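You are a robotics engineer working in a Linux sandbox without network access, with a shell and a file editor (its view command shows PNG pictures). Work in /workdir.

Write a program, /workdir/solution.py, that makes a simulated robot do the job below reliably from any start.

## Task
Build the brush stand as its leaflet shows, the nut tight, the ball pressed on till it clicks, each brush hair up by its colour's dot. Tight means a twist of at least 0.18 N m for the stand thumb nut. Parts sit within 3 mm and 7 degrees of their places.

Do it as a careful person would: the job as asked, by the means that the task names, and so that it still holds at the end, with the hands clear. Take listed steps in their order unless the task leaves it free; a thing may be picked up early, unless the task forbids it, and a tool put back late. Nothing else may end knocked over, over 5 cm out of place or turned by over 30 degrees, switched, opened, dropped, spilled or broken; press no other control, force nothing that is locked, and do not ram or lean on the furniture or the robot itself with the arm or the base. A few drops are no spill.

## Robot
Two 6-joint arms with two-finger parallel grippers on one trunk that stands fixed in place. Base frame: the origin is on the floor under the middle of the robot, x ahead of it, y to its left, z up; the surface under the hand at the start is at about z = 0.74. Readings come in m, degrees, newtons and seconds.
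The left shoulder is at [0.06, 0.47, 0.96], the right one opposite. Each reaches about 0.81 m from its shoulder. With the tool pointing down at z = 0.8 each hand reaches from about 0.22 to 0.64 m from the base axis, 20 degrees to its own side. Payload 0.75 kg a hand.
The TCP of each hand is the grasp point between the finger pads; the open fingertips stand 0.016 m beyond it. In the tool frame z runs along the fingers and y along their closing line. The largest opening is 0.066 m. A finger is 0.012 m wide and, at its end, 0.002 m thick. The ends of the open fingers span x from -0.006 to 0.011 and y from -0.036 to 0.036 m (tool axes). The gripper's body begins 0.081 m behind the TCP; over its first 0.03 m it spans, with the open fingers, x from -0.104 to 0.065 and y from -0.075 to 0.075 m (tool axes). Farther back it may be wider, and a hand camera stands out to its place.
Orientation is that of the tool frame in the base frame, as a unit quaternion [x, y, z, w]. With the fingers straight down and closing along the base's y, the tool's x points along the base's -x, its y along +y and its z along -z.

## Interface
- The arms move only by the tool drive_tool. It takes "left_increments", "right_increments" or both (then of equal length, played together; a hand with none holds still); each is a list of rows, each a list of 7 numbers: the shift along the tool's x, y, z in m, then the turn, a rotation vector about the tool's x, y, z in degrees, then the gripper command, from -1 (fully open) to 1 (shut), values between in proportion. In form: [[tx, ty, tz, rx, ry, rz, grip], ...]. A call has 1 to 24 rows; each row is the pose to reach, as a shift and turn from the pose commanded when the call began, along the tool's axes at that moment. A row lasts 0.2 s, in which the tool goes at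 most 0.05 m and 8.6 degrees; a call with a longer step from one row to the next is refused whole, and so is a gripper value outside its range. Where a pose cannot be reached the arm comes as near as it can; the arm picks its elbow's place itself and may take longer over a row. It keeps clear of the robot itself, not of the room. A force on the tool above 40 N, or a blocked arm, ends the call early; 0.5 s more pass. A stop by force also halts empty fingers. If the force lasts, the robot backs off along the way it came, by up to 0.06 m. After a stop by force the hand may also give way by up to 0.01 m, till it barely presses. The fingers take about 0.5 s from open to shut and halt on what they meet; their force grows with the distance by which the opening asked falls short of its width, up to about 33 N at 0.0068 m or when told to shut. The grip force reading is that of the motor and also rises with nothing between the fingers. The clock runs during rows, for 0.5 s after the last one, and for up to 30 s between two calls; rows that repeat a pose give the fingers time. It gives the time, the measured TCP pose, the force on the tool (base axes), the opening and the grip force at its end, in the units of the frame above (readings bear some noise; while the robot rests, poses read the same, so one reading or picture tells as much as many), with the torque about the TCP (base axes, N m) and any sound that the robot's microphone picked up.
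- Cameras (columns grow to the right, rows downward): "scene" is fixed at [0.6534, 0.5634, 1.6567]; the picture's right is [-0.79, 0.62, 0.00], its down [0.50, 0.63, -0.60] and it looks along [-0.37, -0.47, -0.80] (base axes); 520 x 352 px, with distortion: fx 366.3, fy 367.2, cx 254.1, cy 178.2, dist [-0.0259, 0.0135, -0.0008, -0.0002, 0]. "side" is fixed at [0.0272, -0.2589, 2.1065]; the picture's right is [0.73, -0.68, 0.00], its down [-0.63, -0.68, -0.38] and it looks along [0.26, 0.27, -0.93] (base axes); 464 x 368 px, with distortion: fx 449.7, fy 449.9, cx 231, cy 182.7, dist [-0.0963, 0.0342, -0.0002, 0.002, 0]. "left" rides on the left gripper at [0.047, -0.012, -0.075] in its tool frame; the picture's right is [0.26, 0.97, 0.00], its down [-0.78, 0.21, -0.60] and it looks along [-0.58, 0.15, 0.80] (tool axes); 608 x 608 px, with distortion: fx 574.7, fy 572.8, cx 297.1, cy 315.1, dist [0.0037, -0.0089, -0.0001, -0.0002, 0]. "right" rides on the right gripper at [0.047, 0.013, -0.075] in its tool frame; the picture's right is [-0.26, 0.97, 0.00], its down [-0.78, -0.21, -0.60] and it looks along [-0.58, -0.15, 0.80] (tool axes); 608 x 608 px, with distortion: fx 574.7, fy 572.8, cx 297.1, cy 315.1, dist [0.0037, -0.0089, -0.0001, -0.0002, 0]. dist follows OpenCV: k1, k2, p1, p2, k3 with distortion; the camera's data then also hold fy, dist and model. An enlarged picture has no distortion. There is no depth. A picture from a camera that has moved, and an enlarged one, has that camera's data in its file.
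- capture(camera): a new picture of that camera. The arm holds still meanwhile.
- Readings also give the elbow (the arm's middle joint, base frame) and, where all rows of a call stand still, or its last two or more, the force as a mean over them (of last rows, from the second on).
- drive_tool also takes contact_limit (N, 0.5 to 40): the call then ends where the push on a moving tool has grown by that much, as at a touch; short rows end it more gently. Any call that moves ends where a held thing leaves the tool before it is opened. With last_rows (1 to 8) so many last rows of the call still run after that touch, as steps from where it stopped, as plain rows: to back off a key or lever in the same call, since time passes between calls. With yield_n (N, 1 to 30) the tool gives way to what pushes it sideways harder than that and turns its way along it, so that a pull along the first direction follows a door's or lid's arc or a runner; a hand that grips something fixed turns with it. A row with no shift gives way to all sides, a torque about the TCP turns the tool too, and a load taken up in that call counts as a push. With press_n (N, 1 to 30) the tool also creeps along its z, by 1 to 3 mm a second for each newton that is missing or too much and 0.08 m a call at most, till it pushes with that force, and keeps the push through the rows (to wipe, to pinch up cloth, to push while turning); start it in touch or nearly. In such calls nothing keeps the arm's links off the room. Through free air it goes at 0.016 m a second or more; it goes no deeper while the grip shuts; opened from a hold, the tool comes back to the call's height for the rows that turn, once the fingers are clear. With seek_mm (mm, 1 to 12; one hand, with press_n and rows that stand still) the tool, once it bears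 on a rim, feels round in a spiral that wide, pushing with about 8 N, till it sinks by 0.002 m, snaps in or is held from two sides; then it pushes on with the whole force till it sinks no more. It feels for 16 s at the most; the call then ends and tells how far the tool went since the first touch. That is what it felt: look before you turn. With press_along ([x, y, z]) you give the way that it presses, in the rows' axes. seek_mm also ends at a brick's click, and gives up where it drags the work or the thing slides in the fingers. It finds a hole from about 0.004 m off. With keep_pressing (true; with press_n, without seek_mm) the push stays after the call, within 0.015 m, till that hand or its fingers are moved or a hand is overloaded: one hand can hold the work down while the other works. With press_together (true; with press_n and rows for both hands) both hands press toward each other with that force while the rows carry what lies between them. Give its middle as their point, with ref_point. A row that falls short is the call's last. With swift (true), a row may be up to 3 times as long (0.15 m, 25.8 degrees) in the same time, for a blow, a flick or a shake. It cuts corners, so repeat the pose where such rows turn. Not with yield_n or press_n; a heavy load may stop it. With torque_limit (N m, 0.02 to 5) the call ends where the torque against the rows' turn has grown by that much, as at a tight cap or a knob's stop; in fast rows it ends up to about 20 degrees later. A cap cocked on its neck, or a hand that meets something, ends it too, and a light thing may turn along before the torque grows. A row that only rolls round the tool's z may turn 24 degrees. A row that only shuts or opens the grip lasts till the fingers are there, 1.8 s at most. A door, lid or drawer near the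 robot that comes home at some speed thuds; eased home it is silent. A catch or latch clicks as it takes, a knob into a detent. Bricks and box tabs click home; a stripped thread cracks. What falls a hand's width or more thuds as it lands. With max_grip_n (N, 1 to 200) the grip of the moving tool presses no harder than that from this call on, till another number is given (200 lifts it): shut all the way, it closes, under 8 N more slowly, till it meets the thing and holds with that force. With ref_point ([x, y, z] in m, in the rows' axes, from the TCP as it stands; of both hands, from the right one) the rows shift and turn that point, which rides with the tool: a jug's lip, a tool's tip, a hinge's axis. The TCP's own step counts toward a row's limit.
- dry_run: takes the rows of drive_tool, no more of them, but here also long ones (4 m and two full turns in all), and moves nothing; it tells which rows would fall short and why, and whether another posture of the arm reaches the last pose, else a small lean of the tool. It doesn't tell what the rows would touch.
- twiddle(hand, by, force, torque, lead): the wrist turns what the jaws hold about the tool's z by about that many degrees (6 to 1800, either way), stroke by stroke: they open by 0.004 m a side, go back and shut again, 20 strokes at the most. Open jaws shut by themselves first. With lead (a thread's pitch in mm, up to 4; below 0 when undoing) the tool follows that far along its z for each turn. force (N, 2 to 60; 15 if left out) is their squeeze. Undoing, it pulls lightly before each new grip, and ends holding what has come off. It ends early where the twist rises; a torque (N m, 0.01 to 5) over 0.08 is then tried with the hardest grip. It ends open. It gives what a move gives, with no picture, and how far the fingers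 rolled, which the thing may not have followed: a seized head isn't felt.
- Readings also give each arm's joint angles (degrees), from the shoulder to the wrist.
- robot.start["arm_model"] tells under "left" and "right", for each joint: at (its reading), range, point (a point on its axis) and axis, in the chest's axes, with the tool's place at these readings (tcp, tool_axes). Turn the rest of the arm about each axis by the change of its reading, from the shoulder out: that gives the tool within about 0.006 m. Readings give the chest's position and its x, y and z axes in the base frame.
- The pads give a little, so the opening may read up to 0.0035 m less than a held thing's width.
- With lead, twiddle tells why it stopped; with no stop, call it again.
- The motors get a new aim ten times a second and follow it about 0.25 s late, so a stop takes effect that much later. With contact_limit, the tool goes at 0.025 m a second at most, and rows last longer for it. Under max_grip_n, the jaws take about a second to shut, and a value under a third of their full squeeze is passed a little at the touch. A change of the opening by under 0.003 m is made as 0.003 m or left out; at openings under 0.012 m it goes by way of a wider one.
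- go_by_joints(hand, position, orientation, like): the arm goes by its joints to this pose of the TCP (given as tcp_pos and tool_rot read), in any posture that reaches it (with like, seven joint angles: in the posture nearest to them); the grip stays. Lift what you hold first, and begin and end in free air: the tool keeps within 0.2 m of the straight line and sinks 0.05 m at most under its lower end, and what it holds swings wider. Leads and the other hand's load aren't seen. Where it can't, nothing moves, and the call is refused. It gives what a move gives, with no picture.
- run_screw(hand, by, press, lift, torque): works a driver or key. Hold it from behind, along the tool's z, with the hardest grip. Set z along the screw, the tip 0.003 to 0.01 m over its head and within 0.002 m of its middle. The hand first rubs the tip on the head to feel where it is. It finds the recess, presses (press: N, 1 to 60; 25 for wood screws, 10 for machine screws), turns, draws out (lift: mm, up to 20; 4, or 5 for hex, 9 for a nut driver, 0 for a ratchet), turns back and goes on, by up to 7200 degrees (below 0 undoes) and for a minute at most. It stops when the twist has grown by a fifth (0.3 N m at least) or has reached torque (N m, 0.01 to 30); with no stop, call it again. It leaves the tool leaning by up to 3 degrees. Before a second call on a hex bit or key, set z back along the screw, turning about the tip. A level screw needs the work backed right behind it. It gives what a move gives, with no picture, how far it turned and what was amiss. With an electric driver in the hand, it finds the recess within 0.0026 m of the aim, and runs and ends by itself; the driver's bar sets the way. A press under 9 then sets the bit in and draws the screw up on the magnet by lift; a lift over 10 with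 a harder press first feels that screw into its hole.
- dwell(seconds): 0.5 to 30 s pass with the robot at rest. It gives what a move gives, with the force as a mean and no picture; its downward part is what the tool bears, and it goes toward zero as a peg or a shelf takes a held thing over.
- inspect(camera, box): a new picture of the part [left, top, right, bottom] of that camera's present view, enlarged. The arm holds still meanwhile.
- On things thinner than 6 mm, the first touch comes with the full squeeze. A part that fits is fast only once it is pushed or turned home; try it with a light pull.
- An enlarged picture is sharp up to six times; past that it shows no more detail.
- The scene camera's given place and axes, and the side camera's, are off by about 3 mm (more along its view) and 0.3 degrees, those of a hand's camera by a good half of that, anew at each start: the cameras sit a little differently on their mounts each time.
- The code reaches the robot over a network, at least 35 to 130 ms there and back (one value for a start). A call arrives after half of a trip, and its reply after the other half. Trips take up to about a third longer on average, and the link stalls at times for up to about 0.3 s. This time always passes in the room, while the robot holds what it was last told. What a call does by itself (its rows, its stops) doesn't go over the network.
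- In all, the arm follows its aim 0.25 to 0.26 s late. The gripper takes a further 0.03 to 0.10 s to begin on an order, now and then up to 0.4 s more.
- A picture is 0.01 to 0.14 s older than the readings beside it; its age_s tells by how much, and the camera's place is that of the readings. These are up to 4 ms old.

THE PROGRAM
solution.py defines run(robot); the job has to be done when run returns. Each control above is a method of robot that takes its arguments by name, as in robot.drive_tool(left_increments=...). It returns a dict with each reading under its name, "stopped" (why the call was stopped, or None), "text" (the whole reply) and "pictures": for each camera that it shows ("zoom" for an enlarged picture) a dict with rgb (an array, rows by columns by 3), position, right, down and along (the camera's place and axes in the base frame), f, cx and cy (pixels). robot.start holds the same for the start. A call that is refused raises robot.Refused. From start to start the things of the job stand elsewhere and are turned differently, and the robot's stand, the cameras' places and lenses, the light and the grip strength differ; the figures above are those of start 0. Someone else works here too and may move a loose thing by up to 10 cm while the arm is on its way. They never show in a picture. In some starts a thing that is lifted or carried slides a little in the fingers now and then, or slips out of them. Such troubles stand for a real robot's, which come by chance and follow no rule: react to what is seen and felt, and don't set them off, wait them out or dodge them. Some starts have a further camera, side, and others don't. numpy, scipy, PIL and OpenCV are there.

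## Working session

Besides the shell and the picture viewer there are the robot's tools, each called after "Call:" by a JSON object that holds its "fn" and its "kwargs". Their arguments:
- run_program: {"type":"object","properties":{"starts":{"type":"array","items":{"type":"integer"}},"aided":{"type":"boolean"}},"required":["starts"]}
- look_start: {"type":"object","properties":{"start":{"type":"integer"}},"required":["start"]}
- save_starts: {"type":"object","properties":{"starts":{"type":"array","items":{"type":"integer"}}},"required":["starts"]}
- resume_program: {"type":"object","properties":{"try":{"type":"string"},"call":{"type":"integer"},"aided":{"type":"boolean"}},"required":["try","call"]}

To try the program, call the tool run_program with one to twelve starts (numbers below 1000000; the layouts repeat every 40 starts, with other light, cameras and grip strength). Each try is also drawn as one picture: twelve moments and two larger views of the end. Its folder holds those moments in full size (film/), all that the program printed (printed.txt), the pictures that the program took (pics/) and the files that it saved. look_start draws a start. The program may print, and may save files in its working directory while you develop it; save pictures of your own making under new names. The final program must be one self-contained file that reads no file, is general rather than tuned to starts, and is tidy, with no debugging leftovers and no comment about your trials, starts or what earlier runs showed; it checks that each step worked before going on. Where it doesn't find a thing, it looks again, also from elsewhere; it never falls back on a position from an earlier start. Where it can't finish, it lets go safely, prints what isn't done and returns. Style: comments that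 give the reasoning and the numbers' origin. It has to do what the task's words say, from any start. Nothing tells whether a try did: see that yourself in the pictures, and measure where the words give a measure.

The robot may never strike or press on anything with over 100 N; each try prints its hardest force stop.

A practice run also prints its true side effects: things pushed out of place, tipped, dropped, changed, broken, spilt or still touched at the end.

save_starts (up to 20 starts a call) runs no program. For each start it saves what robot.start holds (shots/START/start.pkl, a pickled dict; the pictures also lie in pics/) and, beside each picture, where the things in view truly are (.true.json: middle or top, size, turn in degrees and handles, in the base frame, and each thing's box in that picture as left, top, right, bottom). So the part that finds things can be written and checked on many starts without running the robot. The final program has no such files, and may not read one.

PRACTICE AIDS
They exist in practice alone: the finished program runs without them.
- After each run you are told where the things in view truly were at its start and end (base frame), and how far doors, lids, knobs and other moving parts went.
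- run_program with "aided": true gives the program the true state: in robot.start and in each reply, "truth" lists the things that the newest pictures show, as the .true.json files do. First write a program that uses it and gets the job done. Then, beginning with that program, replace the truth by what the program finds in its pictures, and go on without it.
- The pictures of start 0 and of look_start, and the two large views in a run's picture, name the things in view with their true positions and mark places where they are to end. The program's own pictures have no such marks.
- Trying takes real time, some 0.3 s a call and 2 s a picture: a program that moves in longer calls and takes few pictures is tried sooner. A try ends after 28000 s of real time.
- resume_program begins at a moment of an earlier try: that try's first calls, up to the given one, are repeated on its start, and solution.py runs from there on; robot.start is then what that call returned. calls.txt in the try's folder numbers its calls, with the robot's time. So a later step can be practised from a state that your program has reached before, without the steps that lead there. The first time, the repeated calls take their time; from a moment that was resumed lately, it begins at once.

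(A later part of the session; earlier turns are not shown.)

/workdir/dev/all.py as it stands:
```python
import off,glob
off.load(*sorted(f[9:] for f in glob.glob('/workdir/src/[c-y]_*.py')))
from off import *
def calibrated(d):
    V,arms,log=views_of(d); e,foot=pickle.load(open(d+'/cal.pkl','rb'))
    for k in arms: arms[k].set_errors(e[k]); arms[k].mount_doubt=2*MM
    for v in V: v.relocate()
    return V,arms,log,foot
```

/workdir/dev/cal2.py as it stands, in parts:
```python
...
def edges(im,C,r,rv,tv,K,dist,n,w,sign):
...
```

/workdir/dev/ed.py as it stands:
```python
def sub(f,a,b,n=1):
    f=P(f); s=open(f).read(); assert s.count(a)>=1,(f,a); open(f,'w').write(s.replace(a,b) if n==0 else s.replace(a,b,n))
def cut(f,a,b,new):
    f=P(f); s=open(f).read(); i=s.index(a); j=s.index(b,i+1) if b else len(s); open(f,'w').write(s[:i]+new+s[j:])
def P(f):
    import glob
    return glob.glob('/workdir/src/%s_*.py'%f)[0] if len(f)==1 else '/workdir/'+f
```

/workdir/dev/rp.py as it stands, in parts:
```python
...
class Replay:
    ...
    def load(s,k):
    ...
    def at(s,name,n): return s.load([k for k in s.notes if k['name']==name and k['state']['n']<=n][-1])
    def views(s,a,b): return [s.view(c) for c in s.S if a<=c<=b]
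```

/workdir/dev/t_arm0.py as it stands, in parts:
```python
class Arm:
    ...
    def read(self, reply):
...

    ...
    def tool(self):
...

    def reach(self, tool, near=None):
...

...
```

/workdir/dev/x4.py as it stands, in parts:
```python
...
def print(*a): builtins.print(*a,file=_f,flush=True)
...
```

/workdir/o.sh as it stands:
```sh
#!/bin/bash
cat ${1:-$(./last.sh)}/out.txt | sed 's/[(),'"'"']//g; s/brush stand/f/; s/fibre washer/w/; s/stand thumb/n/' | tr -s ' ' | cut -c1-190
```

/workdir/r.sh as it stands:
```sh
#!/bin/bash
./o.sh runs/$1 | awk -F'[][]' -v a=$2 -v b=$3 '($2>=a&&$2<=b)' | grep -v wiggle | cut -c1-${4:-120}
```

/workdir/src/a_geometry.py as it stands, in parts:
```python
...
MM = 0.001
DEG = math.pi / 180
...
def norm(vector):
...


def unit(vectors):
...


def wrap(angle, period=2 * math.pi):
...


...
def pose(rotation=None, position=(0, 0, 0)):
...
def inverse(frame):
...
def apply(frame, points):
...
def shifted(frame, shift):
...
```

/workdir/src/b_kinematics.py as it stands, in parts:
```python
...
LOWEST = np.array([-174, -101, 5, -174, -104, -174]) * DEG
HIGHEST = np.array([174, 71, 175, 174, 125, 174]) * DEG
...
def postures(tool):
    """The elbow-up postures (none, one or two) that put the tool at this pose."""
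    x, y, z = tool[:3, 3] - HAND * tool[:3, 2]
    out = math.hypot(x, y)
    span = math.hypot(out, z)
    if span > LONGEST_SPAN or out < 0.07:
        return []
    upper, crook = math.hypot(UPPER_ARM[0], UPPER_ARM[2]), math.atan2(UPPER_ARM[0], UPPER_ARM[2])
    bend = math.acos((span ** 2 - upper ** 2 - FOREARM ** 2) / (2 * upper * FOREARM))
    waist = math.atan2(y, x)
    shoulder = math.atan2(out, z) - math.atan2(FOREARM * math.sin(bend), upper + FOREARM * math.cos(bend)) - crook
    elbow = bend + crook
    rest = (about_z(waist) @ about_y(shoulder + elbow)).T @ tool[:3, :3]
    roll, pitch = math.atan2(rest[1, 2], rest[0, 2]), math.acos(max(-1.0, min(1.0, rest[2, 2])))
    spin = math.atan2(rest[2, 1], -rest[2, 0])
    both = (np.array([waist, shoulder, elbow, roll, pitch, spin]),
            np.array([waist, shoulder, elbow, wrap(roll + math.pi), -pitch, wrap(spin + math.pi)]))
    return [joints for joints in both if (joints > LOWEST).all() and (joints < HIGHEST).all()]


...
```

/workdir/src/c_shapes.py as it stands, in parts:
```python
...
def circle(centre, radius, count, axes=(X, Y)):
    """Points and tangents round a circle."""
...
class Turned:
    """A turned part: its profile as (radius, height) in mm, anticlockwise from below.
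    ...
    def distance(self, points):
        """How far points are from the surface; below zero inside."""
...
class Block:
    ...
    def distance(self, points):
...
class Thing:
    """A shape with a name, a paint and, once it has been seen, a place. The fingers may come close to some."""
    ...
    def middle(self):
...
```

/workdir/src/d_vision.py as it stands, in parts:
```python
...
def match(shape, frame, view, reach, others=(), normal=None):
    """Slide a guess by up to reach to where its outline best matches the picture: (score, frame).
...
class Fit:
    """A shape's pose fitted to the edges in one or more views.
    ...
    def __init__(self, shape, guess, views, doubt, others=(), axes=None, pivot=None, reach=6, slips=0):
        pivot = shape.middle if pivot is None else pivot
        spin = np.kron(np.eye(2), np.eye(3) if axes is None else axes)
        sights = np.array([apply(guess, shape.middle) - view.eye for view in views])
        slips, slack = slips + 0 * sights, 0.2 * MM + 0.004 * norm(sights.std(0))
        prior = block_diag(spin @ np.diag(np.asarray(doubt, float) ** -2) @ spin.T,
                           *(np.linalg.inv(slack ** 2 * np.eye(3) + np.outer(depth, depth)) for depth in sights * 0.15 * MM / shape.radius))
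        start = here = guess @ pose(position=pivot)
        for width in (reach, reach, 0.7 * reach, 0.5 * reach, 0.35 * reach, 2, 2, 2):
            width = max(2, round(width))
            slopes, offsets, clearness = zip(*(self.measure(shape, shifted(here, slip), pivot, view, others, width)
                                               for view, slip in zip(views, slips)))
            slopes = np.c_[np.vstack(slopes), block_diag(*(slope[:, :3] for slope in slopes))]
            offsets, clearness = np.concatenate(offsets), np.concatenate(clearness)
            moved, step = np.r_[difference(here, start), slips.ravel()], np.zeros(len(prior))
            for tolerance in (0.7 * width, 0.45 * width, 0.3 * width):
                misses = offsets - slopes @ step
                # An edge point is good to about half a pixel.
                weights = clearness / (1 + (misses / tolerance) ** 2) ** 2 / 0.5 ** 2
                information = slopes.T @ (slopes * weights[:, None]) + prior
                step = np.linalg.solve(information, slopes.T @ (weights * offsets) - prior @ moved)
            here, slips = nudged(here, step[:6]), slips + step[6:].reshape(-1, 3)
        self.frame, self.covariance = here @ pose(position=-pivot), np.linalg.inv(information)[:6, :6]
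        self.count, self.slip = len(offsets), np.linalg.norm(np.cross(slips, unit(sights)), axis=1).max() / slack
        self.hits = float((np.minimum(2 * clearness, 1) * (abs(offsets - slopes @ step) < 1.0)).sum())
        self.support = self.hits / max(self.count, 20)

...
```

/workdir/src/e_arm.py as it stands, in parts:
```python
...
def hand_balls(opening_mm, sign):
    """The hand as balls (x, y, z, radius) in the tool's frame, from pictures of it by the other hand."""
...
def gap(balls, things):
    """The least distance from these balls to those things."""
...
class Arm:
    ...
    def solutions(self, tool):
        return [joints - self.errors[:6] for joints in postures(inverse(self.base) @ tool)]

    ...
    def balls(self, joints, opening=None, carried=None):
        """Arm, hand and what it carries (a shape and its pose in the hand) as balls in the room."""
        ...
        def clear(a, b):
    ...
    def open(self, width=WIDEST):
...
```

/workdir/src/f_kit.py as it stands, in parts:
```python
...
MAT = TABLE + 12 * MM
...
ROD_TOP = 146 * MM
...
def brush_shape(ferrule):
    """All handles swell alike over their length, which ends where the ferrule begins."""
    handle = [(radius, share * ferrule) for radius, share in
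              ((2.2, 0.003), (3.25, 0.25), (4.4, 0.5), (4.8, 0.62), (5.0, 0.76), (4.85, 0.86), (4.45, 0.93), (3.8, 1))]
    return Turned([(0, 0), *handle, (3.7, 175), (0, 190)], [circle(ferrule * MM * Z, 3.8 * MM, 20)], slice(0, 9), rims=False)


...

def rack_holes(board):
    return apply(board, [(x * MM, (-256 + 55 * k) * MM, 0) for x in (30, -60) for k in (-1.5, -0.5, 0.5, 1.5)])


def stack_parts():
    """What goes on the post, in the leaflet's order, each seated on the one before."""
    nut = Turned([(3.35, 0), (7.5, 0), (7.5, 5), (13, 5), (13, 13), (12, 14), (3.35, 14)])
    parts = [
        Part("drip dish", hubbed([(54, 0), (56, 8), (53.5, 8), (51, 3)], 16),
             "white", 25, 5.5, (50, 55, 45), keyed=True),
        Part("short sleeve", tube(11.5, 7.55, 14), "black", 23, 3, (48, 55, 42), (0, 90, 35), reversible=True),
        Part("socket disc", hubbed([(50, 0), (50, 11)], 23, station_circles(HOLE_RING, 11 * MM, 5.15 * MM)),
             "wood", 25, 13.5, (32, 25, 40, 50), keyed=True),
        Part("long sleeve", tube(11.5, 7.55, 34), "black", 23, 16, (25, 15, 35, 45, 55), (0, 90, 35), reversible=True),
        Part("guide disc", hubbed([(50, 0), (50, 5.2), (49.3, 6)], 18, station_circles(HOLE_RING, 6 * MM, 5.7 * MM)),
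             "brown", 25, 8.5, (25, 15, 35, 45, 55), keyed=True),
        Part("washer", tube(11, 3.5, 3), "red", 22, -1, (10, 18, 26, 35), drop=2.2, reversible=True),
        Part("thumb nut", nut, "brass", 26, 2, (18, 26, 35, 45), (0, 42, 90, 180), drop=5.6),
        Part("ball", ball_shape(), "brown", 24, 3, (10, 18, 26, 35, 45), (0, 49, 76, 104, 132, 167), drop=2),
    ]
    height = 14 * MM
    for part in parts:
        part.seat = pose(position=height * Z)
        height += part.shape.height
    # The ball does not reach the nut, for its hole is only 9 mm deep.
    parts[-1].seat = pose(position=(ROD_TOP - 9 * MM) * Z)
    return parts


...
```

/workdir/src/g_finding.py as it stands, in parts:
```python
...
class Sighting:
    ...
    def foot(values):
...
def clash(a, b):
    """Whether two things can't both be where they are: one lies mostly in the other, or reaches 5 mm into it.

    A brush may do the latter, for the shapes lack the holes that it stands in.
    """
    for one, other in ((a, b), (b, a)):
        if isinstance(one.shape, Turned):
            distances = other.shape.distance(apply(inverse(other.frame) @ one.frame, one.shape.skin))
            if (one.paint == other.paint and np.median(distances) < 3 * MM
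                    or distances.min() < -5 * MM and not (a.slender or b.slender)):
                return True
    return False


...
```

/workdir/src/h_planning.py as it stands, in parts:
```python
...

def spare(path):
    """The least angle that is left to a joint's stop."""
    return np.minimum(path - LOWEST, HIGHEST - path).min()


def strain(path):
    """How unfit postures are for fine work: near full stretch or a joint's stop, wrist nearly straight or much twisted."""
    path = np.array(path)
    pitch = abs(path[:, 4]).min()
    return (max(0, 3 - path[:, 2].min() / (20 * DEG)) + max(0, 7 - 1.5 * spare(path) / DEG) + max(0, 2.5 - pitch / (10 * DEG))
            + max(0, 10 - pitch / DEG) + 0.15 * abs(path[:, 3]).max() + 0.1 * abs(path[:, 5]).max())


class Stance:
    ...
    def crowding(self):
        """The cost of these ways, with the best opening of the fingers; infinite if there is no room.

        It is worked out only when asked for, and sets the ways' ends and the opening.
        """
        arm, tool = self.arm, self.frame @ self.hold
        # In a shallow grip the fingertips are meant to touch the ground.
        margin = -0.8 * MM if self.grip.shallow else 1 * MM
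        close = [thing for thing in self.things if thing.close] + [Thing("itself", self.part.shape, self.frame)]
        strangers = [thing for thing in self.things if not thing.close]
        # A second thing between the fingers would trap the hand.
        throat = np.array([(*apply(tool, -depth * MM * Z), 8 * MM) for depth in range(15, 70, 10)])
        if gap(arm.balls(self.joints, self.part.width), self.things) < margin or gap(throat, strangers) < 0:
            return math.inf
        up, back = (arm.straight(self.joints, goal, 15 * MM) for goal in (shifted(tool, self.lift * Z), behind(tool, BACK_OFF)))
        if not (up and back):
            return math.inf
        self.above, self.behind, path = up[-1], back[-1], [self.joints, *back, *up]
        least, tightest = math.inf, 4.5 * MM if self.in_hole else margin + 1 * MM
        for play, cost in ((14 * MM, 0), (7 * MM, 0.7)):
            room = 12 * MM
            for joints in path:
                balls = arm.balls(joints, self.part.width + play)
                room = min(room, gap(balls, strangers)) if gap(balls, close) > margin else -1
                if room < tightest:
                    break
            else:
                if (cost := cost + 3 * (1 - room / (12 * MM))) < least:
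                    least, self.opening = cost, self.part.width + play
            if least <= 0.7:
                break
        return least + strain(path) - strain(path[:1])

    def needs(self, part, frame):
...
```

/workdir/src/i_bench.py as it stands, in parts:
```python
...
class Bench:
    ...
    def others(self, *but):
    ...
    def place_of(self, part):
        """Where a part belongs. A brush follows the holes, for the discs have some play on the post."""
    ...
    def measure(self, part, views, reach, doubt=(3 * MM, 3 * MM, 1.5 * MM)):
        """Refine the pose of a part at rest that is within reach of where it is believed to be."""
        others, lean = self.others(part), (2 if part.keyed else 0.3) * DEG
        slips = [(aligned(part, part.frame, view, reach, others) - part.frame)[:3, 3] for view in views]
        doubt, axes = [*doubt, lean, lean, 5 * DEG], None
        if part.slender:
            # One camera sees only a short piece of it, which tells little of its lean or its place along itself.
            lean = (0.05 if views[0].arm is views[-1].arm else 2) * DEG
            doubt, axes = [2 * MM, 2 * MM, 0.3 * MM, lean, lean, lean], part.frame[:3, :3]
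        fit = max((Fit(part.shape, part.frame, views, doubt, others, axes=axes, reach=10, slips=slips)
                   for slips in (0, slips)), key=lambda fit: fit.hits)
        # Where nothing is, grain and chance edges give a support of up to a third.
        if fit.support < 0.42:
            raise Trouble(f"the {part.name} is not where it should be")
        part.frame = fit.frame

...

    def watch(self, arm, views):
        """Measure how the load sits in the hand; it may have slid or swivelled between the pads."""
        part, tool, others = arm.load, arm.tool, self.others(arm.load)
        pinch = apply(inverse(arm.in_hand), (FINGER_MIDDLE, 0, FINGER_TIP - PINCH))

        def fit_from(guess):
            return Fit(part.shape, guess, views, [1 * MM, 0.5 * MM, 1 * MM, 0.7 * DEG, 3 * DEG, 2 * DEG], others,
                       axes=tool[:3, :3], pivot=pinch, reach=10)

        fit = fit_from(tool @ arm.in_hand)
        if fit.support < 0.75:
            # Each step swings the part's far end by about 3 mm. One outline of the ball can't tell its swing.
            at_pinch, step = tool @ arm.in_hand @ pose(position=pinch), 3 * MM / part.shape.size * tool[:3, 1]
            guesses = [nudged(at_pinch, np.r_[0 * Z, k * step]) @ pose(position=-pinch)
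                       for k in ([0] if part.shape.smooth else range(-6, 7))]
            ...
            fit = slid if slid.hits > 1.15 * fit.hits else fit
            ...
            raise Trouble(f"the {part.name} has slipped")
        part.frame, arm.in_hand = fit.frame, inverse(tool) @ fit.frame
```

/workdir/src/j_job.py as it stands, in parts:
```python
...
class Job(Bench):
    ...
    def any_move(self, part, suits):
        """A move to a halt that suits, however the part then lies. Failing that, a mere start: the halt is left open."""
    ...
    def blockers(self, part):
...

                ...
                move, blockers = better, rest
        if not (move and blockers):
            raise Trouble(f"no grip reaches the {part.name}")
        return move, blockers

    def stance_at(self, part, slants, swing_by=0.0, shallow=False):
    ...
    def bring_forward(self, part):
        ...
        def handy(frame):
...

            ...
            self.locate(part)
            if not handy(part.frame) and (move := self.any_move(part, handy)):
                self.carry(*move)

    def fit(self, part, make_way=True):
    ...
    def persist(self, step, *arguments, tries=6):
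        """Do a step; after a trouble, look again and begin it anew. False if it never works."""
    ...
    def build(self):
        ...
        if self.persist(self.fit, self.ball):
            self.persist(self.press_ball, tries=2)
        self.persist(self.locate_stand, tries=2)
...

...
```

```bash
cd /workdir && cat > /tmp/s.py <<'E'
import pickle,glob,numpy as np
log=pickle.load(open('/workdir/runs/045_start86/log.pkl','rb')); last=None
for l in log:
    for t in l[2].get('truth') or ():
        if 'foot' in t['name'] and (last is None or abs(np.subtract(t['centre'],last)).max()>.0015): last=t['centre']; print(l[2]['call'],last,t['yaw'])
for d in sorted(glob.glob('/workdir/runs/04*/log.pkl')):
    log=pickle.load(open(d,'rb')); H=[(l[2]['call'],l[2]['heard']) for l in log if l[2].get('heard')]
    I=[i for i,l in enumerate(log) if 'snap' in str(l[2].get('heard'))]
    if I:
        s='left' if 'left_increments' in log[I[0]][1] else 'right'; L=[l[2] for l in log[I[0]-9:I[0]+1] if l[0]=='drive_tool' and l[2][s+'_grip_width']<.002]
        print(d[14:26],H,s,[round(x[s+'_wrist_force'][2]) for x in L[2:]],(np.diff([x[s+'_tcp_pos'] for x in L[2:]],axis=0)*1e3).round(1).tolist() if len(L)>3 else '')
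E
python /tmp/s.py; cat > /tmp/b2.py <<'E'
from rp import *
ims=[]
for r in sys.argv[1:]:
    R=Replay(r); n=[k for k in R.notes if k['name']=='review'][0]['state']['n']; k=[k for k in R.notes if k['name']=='review'][0]; job,_=R.load(k)
    V=[v for v in R.views(n,n+24) if v.focal[0]>600][3:6]; b=job.ball
    f=Fit(b.shape,job.place_of(b),V,[1*MM,1*MM,2*MM,DEG,DEG,DEG],job.others(b),reach=10); g=Fit(job.nut.shape,job.place_of(job.nut),V,[1*MM,1*MM,2*MM,DEG,DEG,DEG],job.others(job.nut),reach=10)
    print(r,len(V),'%.2f'%f.support,((f.frame-job.place_of(b))[:3,3]*1e3).round(1),'nut %.2f'%g.support,((g.frame-job.place_of(job.nut))[:3,3]*1e3).round(1))
    v=V[0]; ims.append(cv2.resize(v.rgb,(400,400))[::-1,::-1])
cv2.imwrite('/tmp/m.png',np.hstack(ims)[...,::-1])
E
cp /tmp/b2.py dev/ballh.py; ./py dev/ballh.py 045_start{86,94,111,85}
```

```text
0 [0.522, 0.105, 0.825] -92.0
88 [0.515, 0.1, 0.826] -99.0
91 [0.514, 0.098, 0.825] -100.0
041_start81/ [(842, 'snap')] right [0, 2, 3, 4] [[-0.2, -1.0, -1.2], [-0.1, 0.3, -0.1], [-1.0, -0.6, -1.0]]
041_start82/ [(1030, 'snap')] left [4, 6, 8, 12] [[0.1, 0.1, -1.5], [-0.2, 0.4, -0.2], [-0.1, -0.1, -1.1]]
041_start84/ [(1190, 'snap')] right [5, 9, 9, 9] [[0.8, -0.1, -1.5], [0.0, 0.0, 0.0], [-0.2, 0.0, -1.3]]
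041_start93/ [(807, 'snap')] left [5, 3, 11] [[0.0, 0.7, -1.6], [-0.1, -0.5, -1.2]]
041_start94/ [(1088, 'snap'), (1123, 'thud')] left [5, 4, 5, 11] [[-0.3, 0.3, -1.0], [-0.4, 0.0, -0.3], [0.7, 0.1, -0.8]]
044_start94/ [(962, 'snap')] left [3, 8, 7] [[-0.1, -0.3, -0.2], [-0.2, 0.2, -1.0]]
045_start111 [(1243, 'snap')] left [5, 7, 6, 11] [[0.1, 0.0, -0.9], [0.1, 0.4, -0.5], [-0.1, -0.2, -0.8]]
045_start85/ [(979, 'snap')] left [0, 3, 4, 5, 10] [[0.8, 0.9, -3.0], [-0.1, 0.1, -0.1], [0.5, 0.4, -0.8], [-0.1, -0.9, -0.9]]
045_start86/ [(1056, 'snap')] left [3, 7] [[-1.2, -2.3, -3.0]]
045_start94/ [(907, 'snap')] left [5, 8, 11, 12] [[0.5, -0.2, -0.8], [-0.2, -0.2, -0.4], [0.0, 1.1, -0.6]]
045_start86 3 0.90 [-0.   0.   0.2] nut 0.84 [ 0.   0.  -0.7]
045_start94 3 0.86 [-0.5  0.3  0.2] nut 0.81 [-0.5  0.2 -0.8]
045_start111 3 0.81 [ 0.  -0.2  0.4] nut 0.84 [-0.  -0.2 -0.9]
045_start85 2 0.97 [ 0.3 -0.1  0.4] nut 0.92 [-0.2 -0.4 -0.8]
```

View /tmp/m.png

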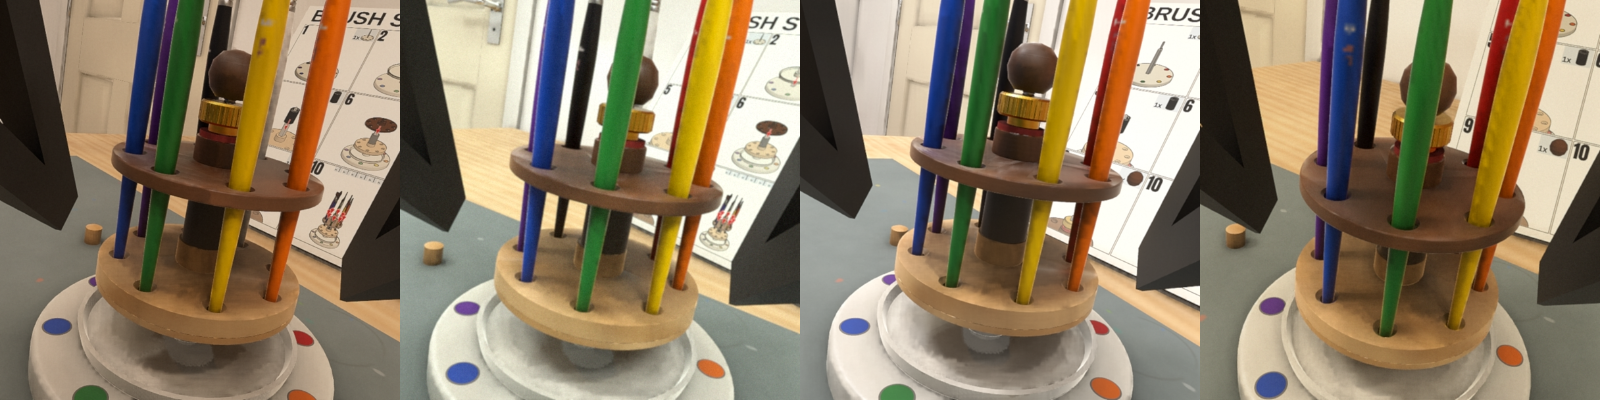

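```bash
cd /workdir && ./r.sh 045_start86 70 112; python - <<'E'
import pickle
log=pickle.load(open('/workdir/runs/045_start86/log.pkl','rb'))
for l in log:
    if 78<=l[2].get('call',0)<=96:
        s='left' if 'left_increments' in l[1] or l[1].get('hand')=='left' else 'right'
        print(l[2]['call'],l[0],l[1].get('camera',s),len(l[1].get(s+'_increments',[])),l[2].get(s+'_joint angles',''),l[2].get(s+'_tcp_pos',''),l[2].get(s+'_wrist_force',''),[(t['centre'],t['yaw'],t['tilt']) for t in l[2].get('truth') or () if 'foot' in t['name']])
E
ls runs/045_start86/pics | sed -n '60,90p' | tr '\n' ' '
```

```text
[77] FIND cpu 31 missing [] []
[77] survey [522.81 104.99]
[77] PLAN long sleeve left slant 25 strain 0.0 0.0 crowd 0.0 0.0 cpu 0
[77] PLAN guide disc left slant 25 strain 0.2 0.0 crowd 0.0 0.1 cpu 0
[77] PLAN washer left slant 18 strain 0.1 0.0 crowd 0.0 1.5 cpu 4
[77] PLAN thumb nut left slant 18 strain 0.0 0.0 crowd 0.0 0.1 cpu 0
[77] NO PLAN ball cpu 12
[85] confirm ball True 0.67 lean 0 at [116 -40 11] cpu 3
[85] NO PLAN ball cpu 13
[89] measure 0.75/101 lean 0 at [116 -39 10] h -137.0
[92] measure 0.77/203 lean 0 at [116 -40 10] h -136.9
[96] picked 22.2 [33.0]
[99] watch 0.92/59 [-0.4 -0.2 0. ] [-0. -0.9 -0. ] lean 1 at [-158 -201 40]
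[103] home_in 2 [ 0.6 -0.2 0.6]
[104] watch 0.89/61 [0.4 0.1 0.2] [-0.1 1.7 0.7] lean 2 at [-158 -205 12]
[105] lower True 1 calls 0.0 [-157.5 -206.1]
[108] measure 0.82/102 lean 1 at [-158 -206 10] h -136.6
78 drive_tool right 3 [1.7, -30.9, 0.0, 114.8, -2.5, 95.0, 2.1] [0.2592, -0.4729, 1.0805] [-5.0, 0.3, -5.8] [([0.522, 0.105, 0.825], -92.0, 0)]
79 drive_tool left 20 [25.1, 47.4, 0.0, 61.4, 24.5, 51.3, -58.7] [0.5922, 0.1496, 0.8478] [-6.0, 1.6, 2.2] [([0.522, 0.105, 0.825], -92.0, 0)]
80 inspect left 0    [([0.522, 0.105, 0.825], -92.0, 0)]
81 drive_tool left 24 [53.1, 55.0, 0.0, 38.9, -28.3, 74.8, 62.4] [0.5055, 0.0293, 0.8898] [1.0, -0.9, 3.5] [([0.522, 0.105, 0.825], -92.0, 0)]
82 drive_tool left 1 [53.1, 55.0, 0.0, 38.9, -28.3, 74.7, 62.4] [0.5055, 0.0293, 0.8897] [0.9, -1.4, 3.7] [([0.522, 0.105, 0.825], -92.0, 0)]
83 inspect left 0    [([0.522, 0.105, 0.825], -92.0, 0)]
84 drive_tool left 17 [46.9, 30.3, 0.0, 99.0, -57.4, 23.1, 70.0] [0.4843, 0.1129, 0.8503] [-5.6, 7.2, 4.1] [([0.522, 0.105, 0.825], -92.0, 0)]
85 inspect left 0    [([0.522, 0.105, 0.825], -92.0, 0)]
86 drive_tool left 2 [46.9, 30.3, 0.0, 99.0, -57.4, 22.9, 70.0] [0.4843, 0.1125, 0.8504] [-3.9, 5.3, 4.0] [([0.522, 0.105, 0.825], -92.0, 0)]
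87 drive_tool left 24 [55.3, 3.9, 0.0, 92.5, -48.8, 28.4, 50.0] [0.4289, 0.062, 1.1401] [-6.3, 7.7, -2.3] [([0.522, 0.105, 0.825], -92.0, 0)]
88 drive_tool left 22 [34.1, 53.7, 0.0, 63.2, 5.3, 23.6, -8.4] [0.6118, 0.0869, 0.7997] [15.3, -12.5, -8.2] [([0.515, 0.1, 0.826], -99.0, 1)]
89 capture left 0    [([0.515, 0.1, 0.826], -99.0, 1)]
90 drive_tool left 2 [34.3, 53.7, 0.0, 63.2, 5.1, 23.7, -8.2] [0.6108, 0.0857, 0.7995] [15.2, -10.9, -9.5] [([0.514, 0.099, 0.826], -100.0, 1)]
91 drive_tool left 7 [34.4, 60.9, 0.0, 52.9, 1.4, 26.7, -5.6] [0.6305, 0.0765, 0.7793] [-15.1, 11.3, 4.3] [([0.514, 0.098, 0.825], -100.0, 0)]
92 capture left 0    [([0.514, 0.098, 0.825], -100.0, 0)]
93 drive_tool left 5 [34.5, 64.6, 0.0, 47.4, 0.8, 28.5, -4.4] [0.6374, 0.0716, 0.7681] [-15.3, 11.4, 4.2] [([0.514, 0.098, 0.825], -100.0, 0)]
94 drive_tool left 3 [34.5, 64.8, 0.0, 47.0, 0.9, 29.0, -4.5] [0.6374, 0.0713, 0.7675] [-10.6, 8.4, 5.6] [([0.514, 0.098, 0.825], -100.0, 0)]
95 drive_tool left 4 [34.6, 64.8, 0.0, 47.0, 0.2, 29.0, -3.8] [0.6374, 0.0714, 0.7673] [-6.3, 4.5, 5.0] [([0.514, 0.098, 0.825], -100.0, 0)]
96 drive_tool left 7 [34.5, 61.8, 0.0, 47.7, 1.2, 32.0, -5.0] [0.6357, 0.0718, 0.7932] [12.8, -8.9, -8.4] [([0.514, 0.098, 0.825], -100.0, 0)]
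071_right.png 074_right.json 074_right.png 076_right.json 076_right.png 078_right.json 078_right.png 081_right.json 081_right.png 083_right.json 083_right.png 085_right.json 085_right.png 088_right.json 088_right.png 090_right.json 090_right.png 092_right.json 092_right.png 098_zoom.json 098_zoom.png 1017_left.json 1017_left.png 1019_zoom.json 1019_zoom.png 1021_zoom.json 1021_zoom.png 1024_zoom.json 1024_zoom.png 1029_left.json 1029_left.png 
```

```bash
cd /workdir && cat > /tmp/c1.py <<'E'
from rp import *
R=Replay('045_start86'); job,_=R.at('measure',89); A=job.arms[0]
for l in R.log:
    if l[2].get('call') in(88,91,93,96):
        A.read(l[2]); B=A.balls(A.joints); d=job.foot.shape.distance(apply(inverse(job.foot.frame),B[:,:3]))-B[:,3]; i=d.argmin()
        print(l[2]['call'],'%.1f'%(d[i]*1e3),(apply(inverse(A.tool),B[i,:3])*1e3).round(),B[i,3],'rod top in tool',(apply(inverse(A.tool)@job.foot.frame,ROD_TOP*Z)*1e3).round(), (apply(inverse(A.tool)@job.foot.frame,.115*Z)*1e3).round())
print(hand_balls.__wrapped__(24,1)[:27]*1e3)
E
./py /tmp/c1.py | head -4
```

```text
88 -1.2 [  -0.    1. -115.] 0.036000000000000004 rod top in tool [   3.  -37. -125.] [  23.  -35. -102.]
91 1.8 [   0.    0. -150.] 0.032 rod top in tool [   4.  -36. -155.] [  24.  -35. -132.]
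93 3.2 [  -0.    0. -150.] 0.032 rod top in tool [   4.  -35. -169.] [  24.  -34. -146.]
96 5.8 [   0.   -0. -150.] 0.032 rod top in tool [  21.  -34. -149.] [  41.  -33. -125.]
```

```bash
cd /workdir && cat > /tmp/e.py <<'E'
from ed import *
# planning: room
sub('h','''        close = [thing for thing in self.things if thing.close] + [Thing("itself", self.part.shape, self.frame)]
        strangers = [thing for thing in self.things if not thing.close]
''','''        # Only the fingers may come close to anything, and only to the ground and to a stand that they work at.
        close = [thing for thing in self.things
                 if isinstance(thing.shape, Slab) or thing.close and norm((thing.frame - self.frame)[:2, 3]) < 0.05]
        strangers, itself = [thing for thing in self.things if thing not in close], Thing("itself", self.part.shape, self.frame)
''')
sub('h','''                room = min(room, gap(balls, strangers)) if gap(balls, close) > margin else -1
                if room < tightest:
''','''                room = min(room, gap(balls, strangers), gap(balls[balls[:, 3] > 0], firm) - 3 * MM)
                if room < tightest or gap(balls, [*close, itself]) < margin:
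''')
sub('h','''        least, tightest = math.inf, 4.5''','''        firm = [thing for thing in self.things if thing.close and not isinstance(thing.shape, Slab)]
        least, tightest = math.inf, 4.5''')
sub('h','''        return least + strain(path) - strain(path[:1])
''','''        extra = strain(path) - strain(path[:1])
        # A standing brush has enough other ways to be choosy.
        return least + extra if self.strain + extra < (6 if self.in_hole else 13) else math.inf
''')
sub('h','''    pitch = abs(path[:, 4]).min()
    return (max(0, 3 - path[:, 2].min() / (20 * DEG)) + max(0, 7 - 1.5 * spare(path) / DEG) + max(0, 2.5 - pitch / (10 * DEG))
            + max(0, 10 - pitch / DEG) + 0.15 * abs(path[:, 3]).max() + 0.1 * abs(path[:, 5]).max())
''','''    return (np.interp(path[:, 2].min() / DEG, (24, 34, 60), (7, 1.3, 0)) + np.interp(spare(path) / DEG, (0, 4.7), (7, 0))
            + np.interp(abs(path[:, 4]).min() / DEG, (0, 10, 25), (12.5, 1.5, 0))
            + 0.15 * abs(path[:, 3]).max() + 0.1 * abs(path[:, 5]).max())
''')
sub('j','''        if not (move and blockers):
''','''        if not (move and blockers):
            for arm in self.arms:
                arm.unlucky.clear()
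''')
sub('j','''            if not handy(part.frame) and (move := self.any_move(part, handy)):
''','''            if not handy(part.frame) and (move := self.any_move(part, handy)):
                self.foot_doubtful = True
''')
sub('j','self.persist(self.press_ball, tries=2)','self.persist(self.press_ball)')
# limits in the readings' terms
sub('b','''    both = (np.array([waist, shoulder, elbow, roll, pitch, spin]),
            np.array([waist, shoulder, elbow, wrap(roll + math.pi), -pitch, wrap(spin + math.pi)]))
    return [joints for joints in both if (joints > LOWEST).all() and (joints < HIGHEST).all()]
''','''    return np.array([[waist, shoulder, elbow, roll, pitch, spin],
                     [waist, shoulder, elbow, wrap(roll + math.pi), -pitch, wrap(spin + math.pi)]])


def spare(path):
    """The least angle that is left to a joint's stop."""
    return np.minimum(path - LOWEST, HIGHEST - path).min()
''')
sub('b','The elbow-up postures (none, one or two) that put the tool at this pose.','The two elbow-up postures that put the tool at this pose, if it is within reach.')
cut('h','def spare','def strain','')
sub('e','''        return [joints - self.errors[:6] for joints in postures(inverse(self.base) @ tool)]''','''        return [read for joints in postures(inverse(self.base) @ tool) if spare(read := joints - self.errors[:6]) > 0]''')
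# finding
sub('g','if isinstance(one.shape, Turned):','if isinstance(one.shape, Turned) and not isinstance(other.shape, Slab):')
# rack holes
sub('f','''    return Turned([(0, 0), *handle, (3.7, 175), (0, 190)], [circle(ferrule * MM * Z, 3.8 * MM, 20)], slice(0, 9), rims=False)
''','''    ends = [circle(0 * Z, 1.9 * MM, 14), circle(ferrule * MM * Z, 3.8 * MM, 20)]
    return Turned([(0, 0), *handle, (3.7, 175), (0, 190)], ends, slice(0, 9), rims=False)
''')
sub('f','''def rack_holes(board):''','''def rack_hole_shape():
    return Turned([(4.5, 34), (6, 34), (6, 35), (4.5, 35)], [circle(35 * MM * Z, 3.8 * MM, 40)], slice(0))


def rack_holes(board):''')
sub('d','''        self.count, self.slip = len(offsets), np.linalg''','''        self.slips = slips
        self.count, self.slip = len(offsets), np.linalg''')
sub('i','''        part.frame, arm.in_hand = fit.frame, inverse(tool) @ fit.frame
''','''        part.frame, arm.in_hand = fit.frame, inverse(tool) @ fit.frame
        return fit.slips[-1]
''')
sub('i','''        """Measure how the load sits in the hand; it may have slid or swivelled between the pads."""''','''        """Measure how the load sits in the hand, where it may have slid or swivelled. The last view's error is returned."""''')
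sub('i','''    def watch(self''','''    def hole_shift(self, view, hole):
        """How far from where it is expected a view shows a hole of the racks."""
        shape, guess, others = rack_hole_shape(), pose(position=hole), [brush for brush in self.brushes if brush.frame is not None]
        fit = Fit(shape, match(shape, guess, view, 6 * MM, others, Z)[1], [view], [2 * MM, 2 * MM, *[1e-5] * 4], others, reach=3)
        return (fit.frame - guess)[:3, 3] * (fit.support > 0.42)

    def watch(self''')
E
./py /tmp/e.py; cat > /tmp/h3.py <<'E'
from rp import *
for run,a,b in(('045_start85',1040,1120),('045_start85',1583,1600),('045_start85',1835,1870),('045_start94',958,1000),('045_start94',1060,1095),('045_start86',1099,1135),('045_start86',1218,1255),('045_start111',1289,1330)):
    R=Replay(run); hand=None; print(run)
    for k in R.notes:
        n=k['state']['n']
        if a<=n<=b and k['name']=='watch':
            job,(A,V)=R.load(k); p=A.load
            if hand is not None: A.in_hand=hand
            h0=A.in_hand; slip=job.watch(A,V); hand=A.in_hand; tip=p.frame[:3,3]; h=min(rack_holes(job.board),key=lambda h:norm(h-tip))
            s=job.hole_shift(V[-1],h+slip); T={t['name']:t for v in V for t in v.truth}; t=[t for q,t in T.items() if p.name.split()[0]+'-h' in q]
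            print(' ',n,'slip',(slip*1e3).round(1),'shift',(s[:2]*1e3).round(1),'noslip',(job.hole_shift(V[-1],h)[:2]*1e3).round(1),'tip-hole',((tip-h-s)*1e3).round(1),'zerr %.1f'%((p.middle[2]-t[0]['centre'][2])*1e3) if t else '')
        if a<=n<=b and k['name']=='lower': print('   lower')
E
./py /tmp/h3.py
```

```text
045_start85
  1044 slip [-1.3  5.1  1.4] shift [ 0.5 -2.4] noslip [-0.   0.8] tip-hole [-6.3  9.5 53. ] zerr 2.0
  1054 slip [-2.   6.3  1.3] shift [ 1.2 -3.6] noslip [-0.1  0.9] tip-hole [-3.   8.2 40.8] zerr 2.8
   lower
  1064 slip [-1.7  5.   0.8] shift [ 1.2 -3. ] noslip [-0.1  0.9] tip-hole [-3.7  7.7 50.5] zerr 2.5
  1072 slip [-1.9  5.7  1.1] shift [ 1.2 -3.4] noslip [-0.1  0.8] tip-hole [-3.6  8.  42.7] zerr 2.7
   lower
  1082 slip [-1.9  5.9  1. ] shift [ 1.3 -3.8] noslip [-0.   0.7] tip-hole [-2.7 10.3 51.1] zerr 3.0
  1086 slip [-2.1  6.3  1.1] shift [ 1.5 -4.1] noslip [-0.   0.7] tip-hole [-4.4  8.3 43.5] zerr 3.5
   lower
  1104 slip [-4.2 10.   5.8] shift [ 1.9 -4.6] noslip [ 0.6 -0.4] tip-hole [-3.2  2.7 58.8] zerr 2.8
  1114 slip [-2.4  6.3  3.5] shift [ 1.3 -3.3] noslip [ 0.6 -0.4] tip-hole [-1.9  3.3 45.6] zerr 3.6
   lower
045_start85
  1586 slip [ 2.1 -2.3 -0.7] shift [-1.1  3.2] noslip [0.3 1.8] tip-hole [-1.8 -6.2 47.6] zerr -2.4
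  1594 slip [ 1.1 -1.2 -1.1] shift [0.2 1.6] noslip [0.3 1.7] tip-hole [ 0.   1.6 35.3] zerr -3.7
   lower
045_start85
  1839 slip [-1.9 -0.8  0.4] shift [1.5 3.2] noslip [0.2 2.7] tip-hole [-5.8  3.2 50.9] zerr 0.9
  1845 slip [-2.1 -0.9  0.3] shift [1.8 3.4] noslip [0.1 2.7] tip-hole [-0.8 -1.7 39.7] zerr 0.6
   lower
  1859 slip [-1.8 -0.7  0.1] shift [1.8 3.4] noslip [0.1 2.7] tip-hole [-2.1  0.  45.5] zerr -0.6
  1865 slip [-2.1 -0.8  0.9] shift [1.1 3.1] noslip [0.2 2.8] tip-hole [-0.9 -1.6 42.2] zerr 1.1
   lower
045_start94
  975 slip [-3.5  2.2  1.7] shift [ 2.8 -0.4] noslip [1.7 0.9] tip-hole [-1.7  4.5 54.2] zerr 1.2
  985 slip [-3.9  2.4  1.6] shift [ 3.3 -0.6] noslip [1.7 0.9] tip-hole [-4.3  2.8 40.5] zerr 2.5
   lower
045_start94
  1067 slip [-4.2 -3.   0.7] shift [3.4 5.4] noslip [0.2 2.9] tip-hole [-11.8   5.9  52.4] zerr 2.2
  1081 slip [-2.5 -1.5  0.3] shift [2.4 4.2] noslip [0.4 2.9] tip-hole [-2.6 -3.  39.3] zerr 1.2
  1089 slip [-2.4 -1.3  0.6] shift [1.9 3.8] noslip [0.4 2.9] tip-hole [-2.5 -1.1 37.3] zerr 1.2
   lower
045_start86
  1118 slip [ 0.3  0.1 -0. ] shift [0.7 1.2] noslip [1.  1.3] tip-hole [-8.  -1.9 48.1] zerr -0.9
  1124 slip [-4.1  1.1  2.3] shift [1.5 0.7] noslip [0.9 1.4] tip-hole [-1.9  1.3 39.9] zerr 0.9
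   lower
045_start86
  1236 slip [-1.8  1.5  0.7] shift [1.7 1.3] noslip [0.8 2.3] tip-hole [-9.2  5.7 49.4] zerr 1.4
  1246 slip [-0.5  0.5 -0.4] shift [1.8 1.6] noslip [0.7 2.4] tip-hole [-3.4  2.8 37.2] zerr 0.2
   lower
045_start111
  1306 slip [-5.2  1.2  1.9] shift [2.8 0.2] noslip [0.7 1.2] tip-hole [-0.8  2.3 51.6] zerr 1.6
  1318 slip [-7.1  1.4  2.3] shift [4.2 0. ] noslip [0.7 1.2] tip-hole [-6.   1.  41.7] zerr 2.7
   lower
```

```bash
cd /workdir && cat > /tmp/e.py <<'E'
from ed import *
sub('d','''        self.slips = slips
''','')
sub('i','''        return fit.slips[-1]
''','')
sub('i','''        """Measure how the load sits in the hand, where it may have slid or swivelled. The last view's error is returned."""''','''        """Measure how the load sits in the hand; it may have slid or swivelled between the pads."""''')
sub('i','''        others, lean = self.others(part), (2 if part.keyed else 0.3) * DEG
''','''        if in_rack(part, part.frame):
            part.frame = shifted(part.frame, (MAT - part.frame[2, 3]) * Z)
        others, lean = self.others(part), (2 if part.keyed else 0.3) * DEG
''')
sub('f','''def stack_parts():''','''def in_rack(part, frame):
    return part.slender and frame[2, 2] > 0.99 and frame[2, 3] < MAT + 20 * MM


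def stack_parts():''')
E
./py /tmp/e.py; cat > /tmp/h3.py <<'E'
from rp import *
for run,n in(('045_start85',1594),('045_start85',1114),('045_start85',1865),('045_start94',985),('045_start94',1089),('045_start86',1124),('045_start86',1246),('045_start111',1318)):
    R=Replay(run); job,(A,V)=R.at('watch',n); p=A.load; h=min(rack_holes(job.board),key=lambda h:norm(h-p.frame[:3,3])); s=job.hole_shift(V[-1],h)
    k=[k for k in R.notes if k['name']=='plan' and k['state']['n']>n][0]; R.load(k)
    print(run,V[-1].arm.side,'view',unit(h+.035*Z-V[-1].eye).round(1),'shift',(s[:2]*1e3).round(1),'confirmed',((apply(p.frame,.035*Z)-h)[:2]*1e3).round(1))
E
./py /tmp/h3.py; cat > /tmp/h4.py <<'E'
from rp import *
import off
F0=Fit.__init__
for tip,ax in((1,1),(1,.3),(0,.3),(1,.15)):
    def f(s,shape,guess,views,doubt,others=(),**k):
        a=guess[:3,2]; x=unit(np.cross(k['axes'][:,1],a)); k['axes']=np.c_[x,np.cross(a,x),a]; F0(s,shape,guess,views,[MM,.5*MM,ax*MM,DEG,3*DEG,DEG],others,**k)
    Fit.__init__=f; out=[]
    for run in('045_start85','045_start94','045_start86','045_start111'):
        R=Replay(run); hand=None
        for b in R.job.brushes: b.shape.edges=b.shape.edges[1-tip:]
        for k in R.notes:
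            n=k['state']['n']
            if k['name']=='pick': hand=None
            if k['name']=='watch' and n<1700 and 'brush' in R.job.parts[[a['load'] for a in k['state']['arms'] if a['load'] is not None][0]].name:
                job,(A,V)=R.load(k); p=A.load; T={t['name']:t for v in V for t in v.truth}; t=[t for q,t in T.items() if p.name.split()[0]+'-h' in q][0]['centre'][2]
                if hand is None: fr=A.tool@A.in_hand; hand=inverse(A.tool)@shifted(fr,(t-apply(fr,p.shape.middle)[2])*Z)
                A.in_hand=hand; job.watch(A,V); hand=A.in_hand; out.append((p.middle[2]-t)*1e3)
    print(tip,ax,len(out),np.percentile(out,(0,5,25,50,75,95,100)).round(1),flush=True)
E
./py /tmp/h4.py
```

```text
045_start85 left view [ 0.5 -0.7 -0.5] shift [0.3 1.7] confirmed [-1.   2.4]
045_start85 left view [ 0.3 -0.7 -0.7] shift [ 0.6 -0.4] confirmed [-0.3  0.7]
045_start85 right view [ 0.8  0.3 -0.5] shift [0.2 2.8] confirmed [0.  2.9]
045_start94 left view [ 0.8 -0.3 -0.5] shift [1.7 0.9] confirmed [-0.5  1.5]
045_start94 right view [ 0.8  0.4 -0.5] shift [0.4 2.9] confirmed [0.7 1.9]
045_start86 left view [ 0.9 -0.1 -0.5] shift [0.9 1.4] confirmed [0.8 0.2]
045_start86 left view [ 0.7 -0.4 -0.5] shift [0.7 2.4] confirmed [0.2 3. ]
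045_start111 left view [ 0.9 -0.1 -0.5] shift [0.7 1.2] confirmed [-0.1  1.3]
1 1 123 [-4.2 -2.  -0.1  0.9  1.9  3.5  4.4]
1 0.3 123 [-3.  -1.2 -0.1  0.1  0.3  0.8  1.5]
0 0.3 123 [-3.5 -2.2 -0.6 -0.1 -0.   0.4  1.4]
1 0.15 123 [-2.5 -1.9 -0.5  0.   0.1  0.6  1.6]
```

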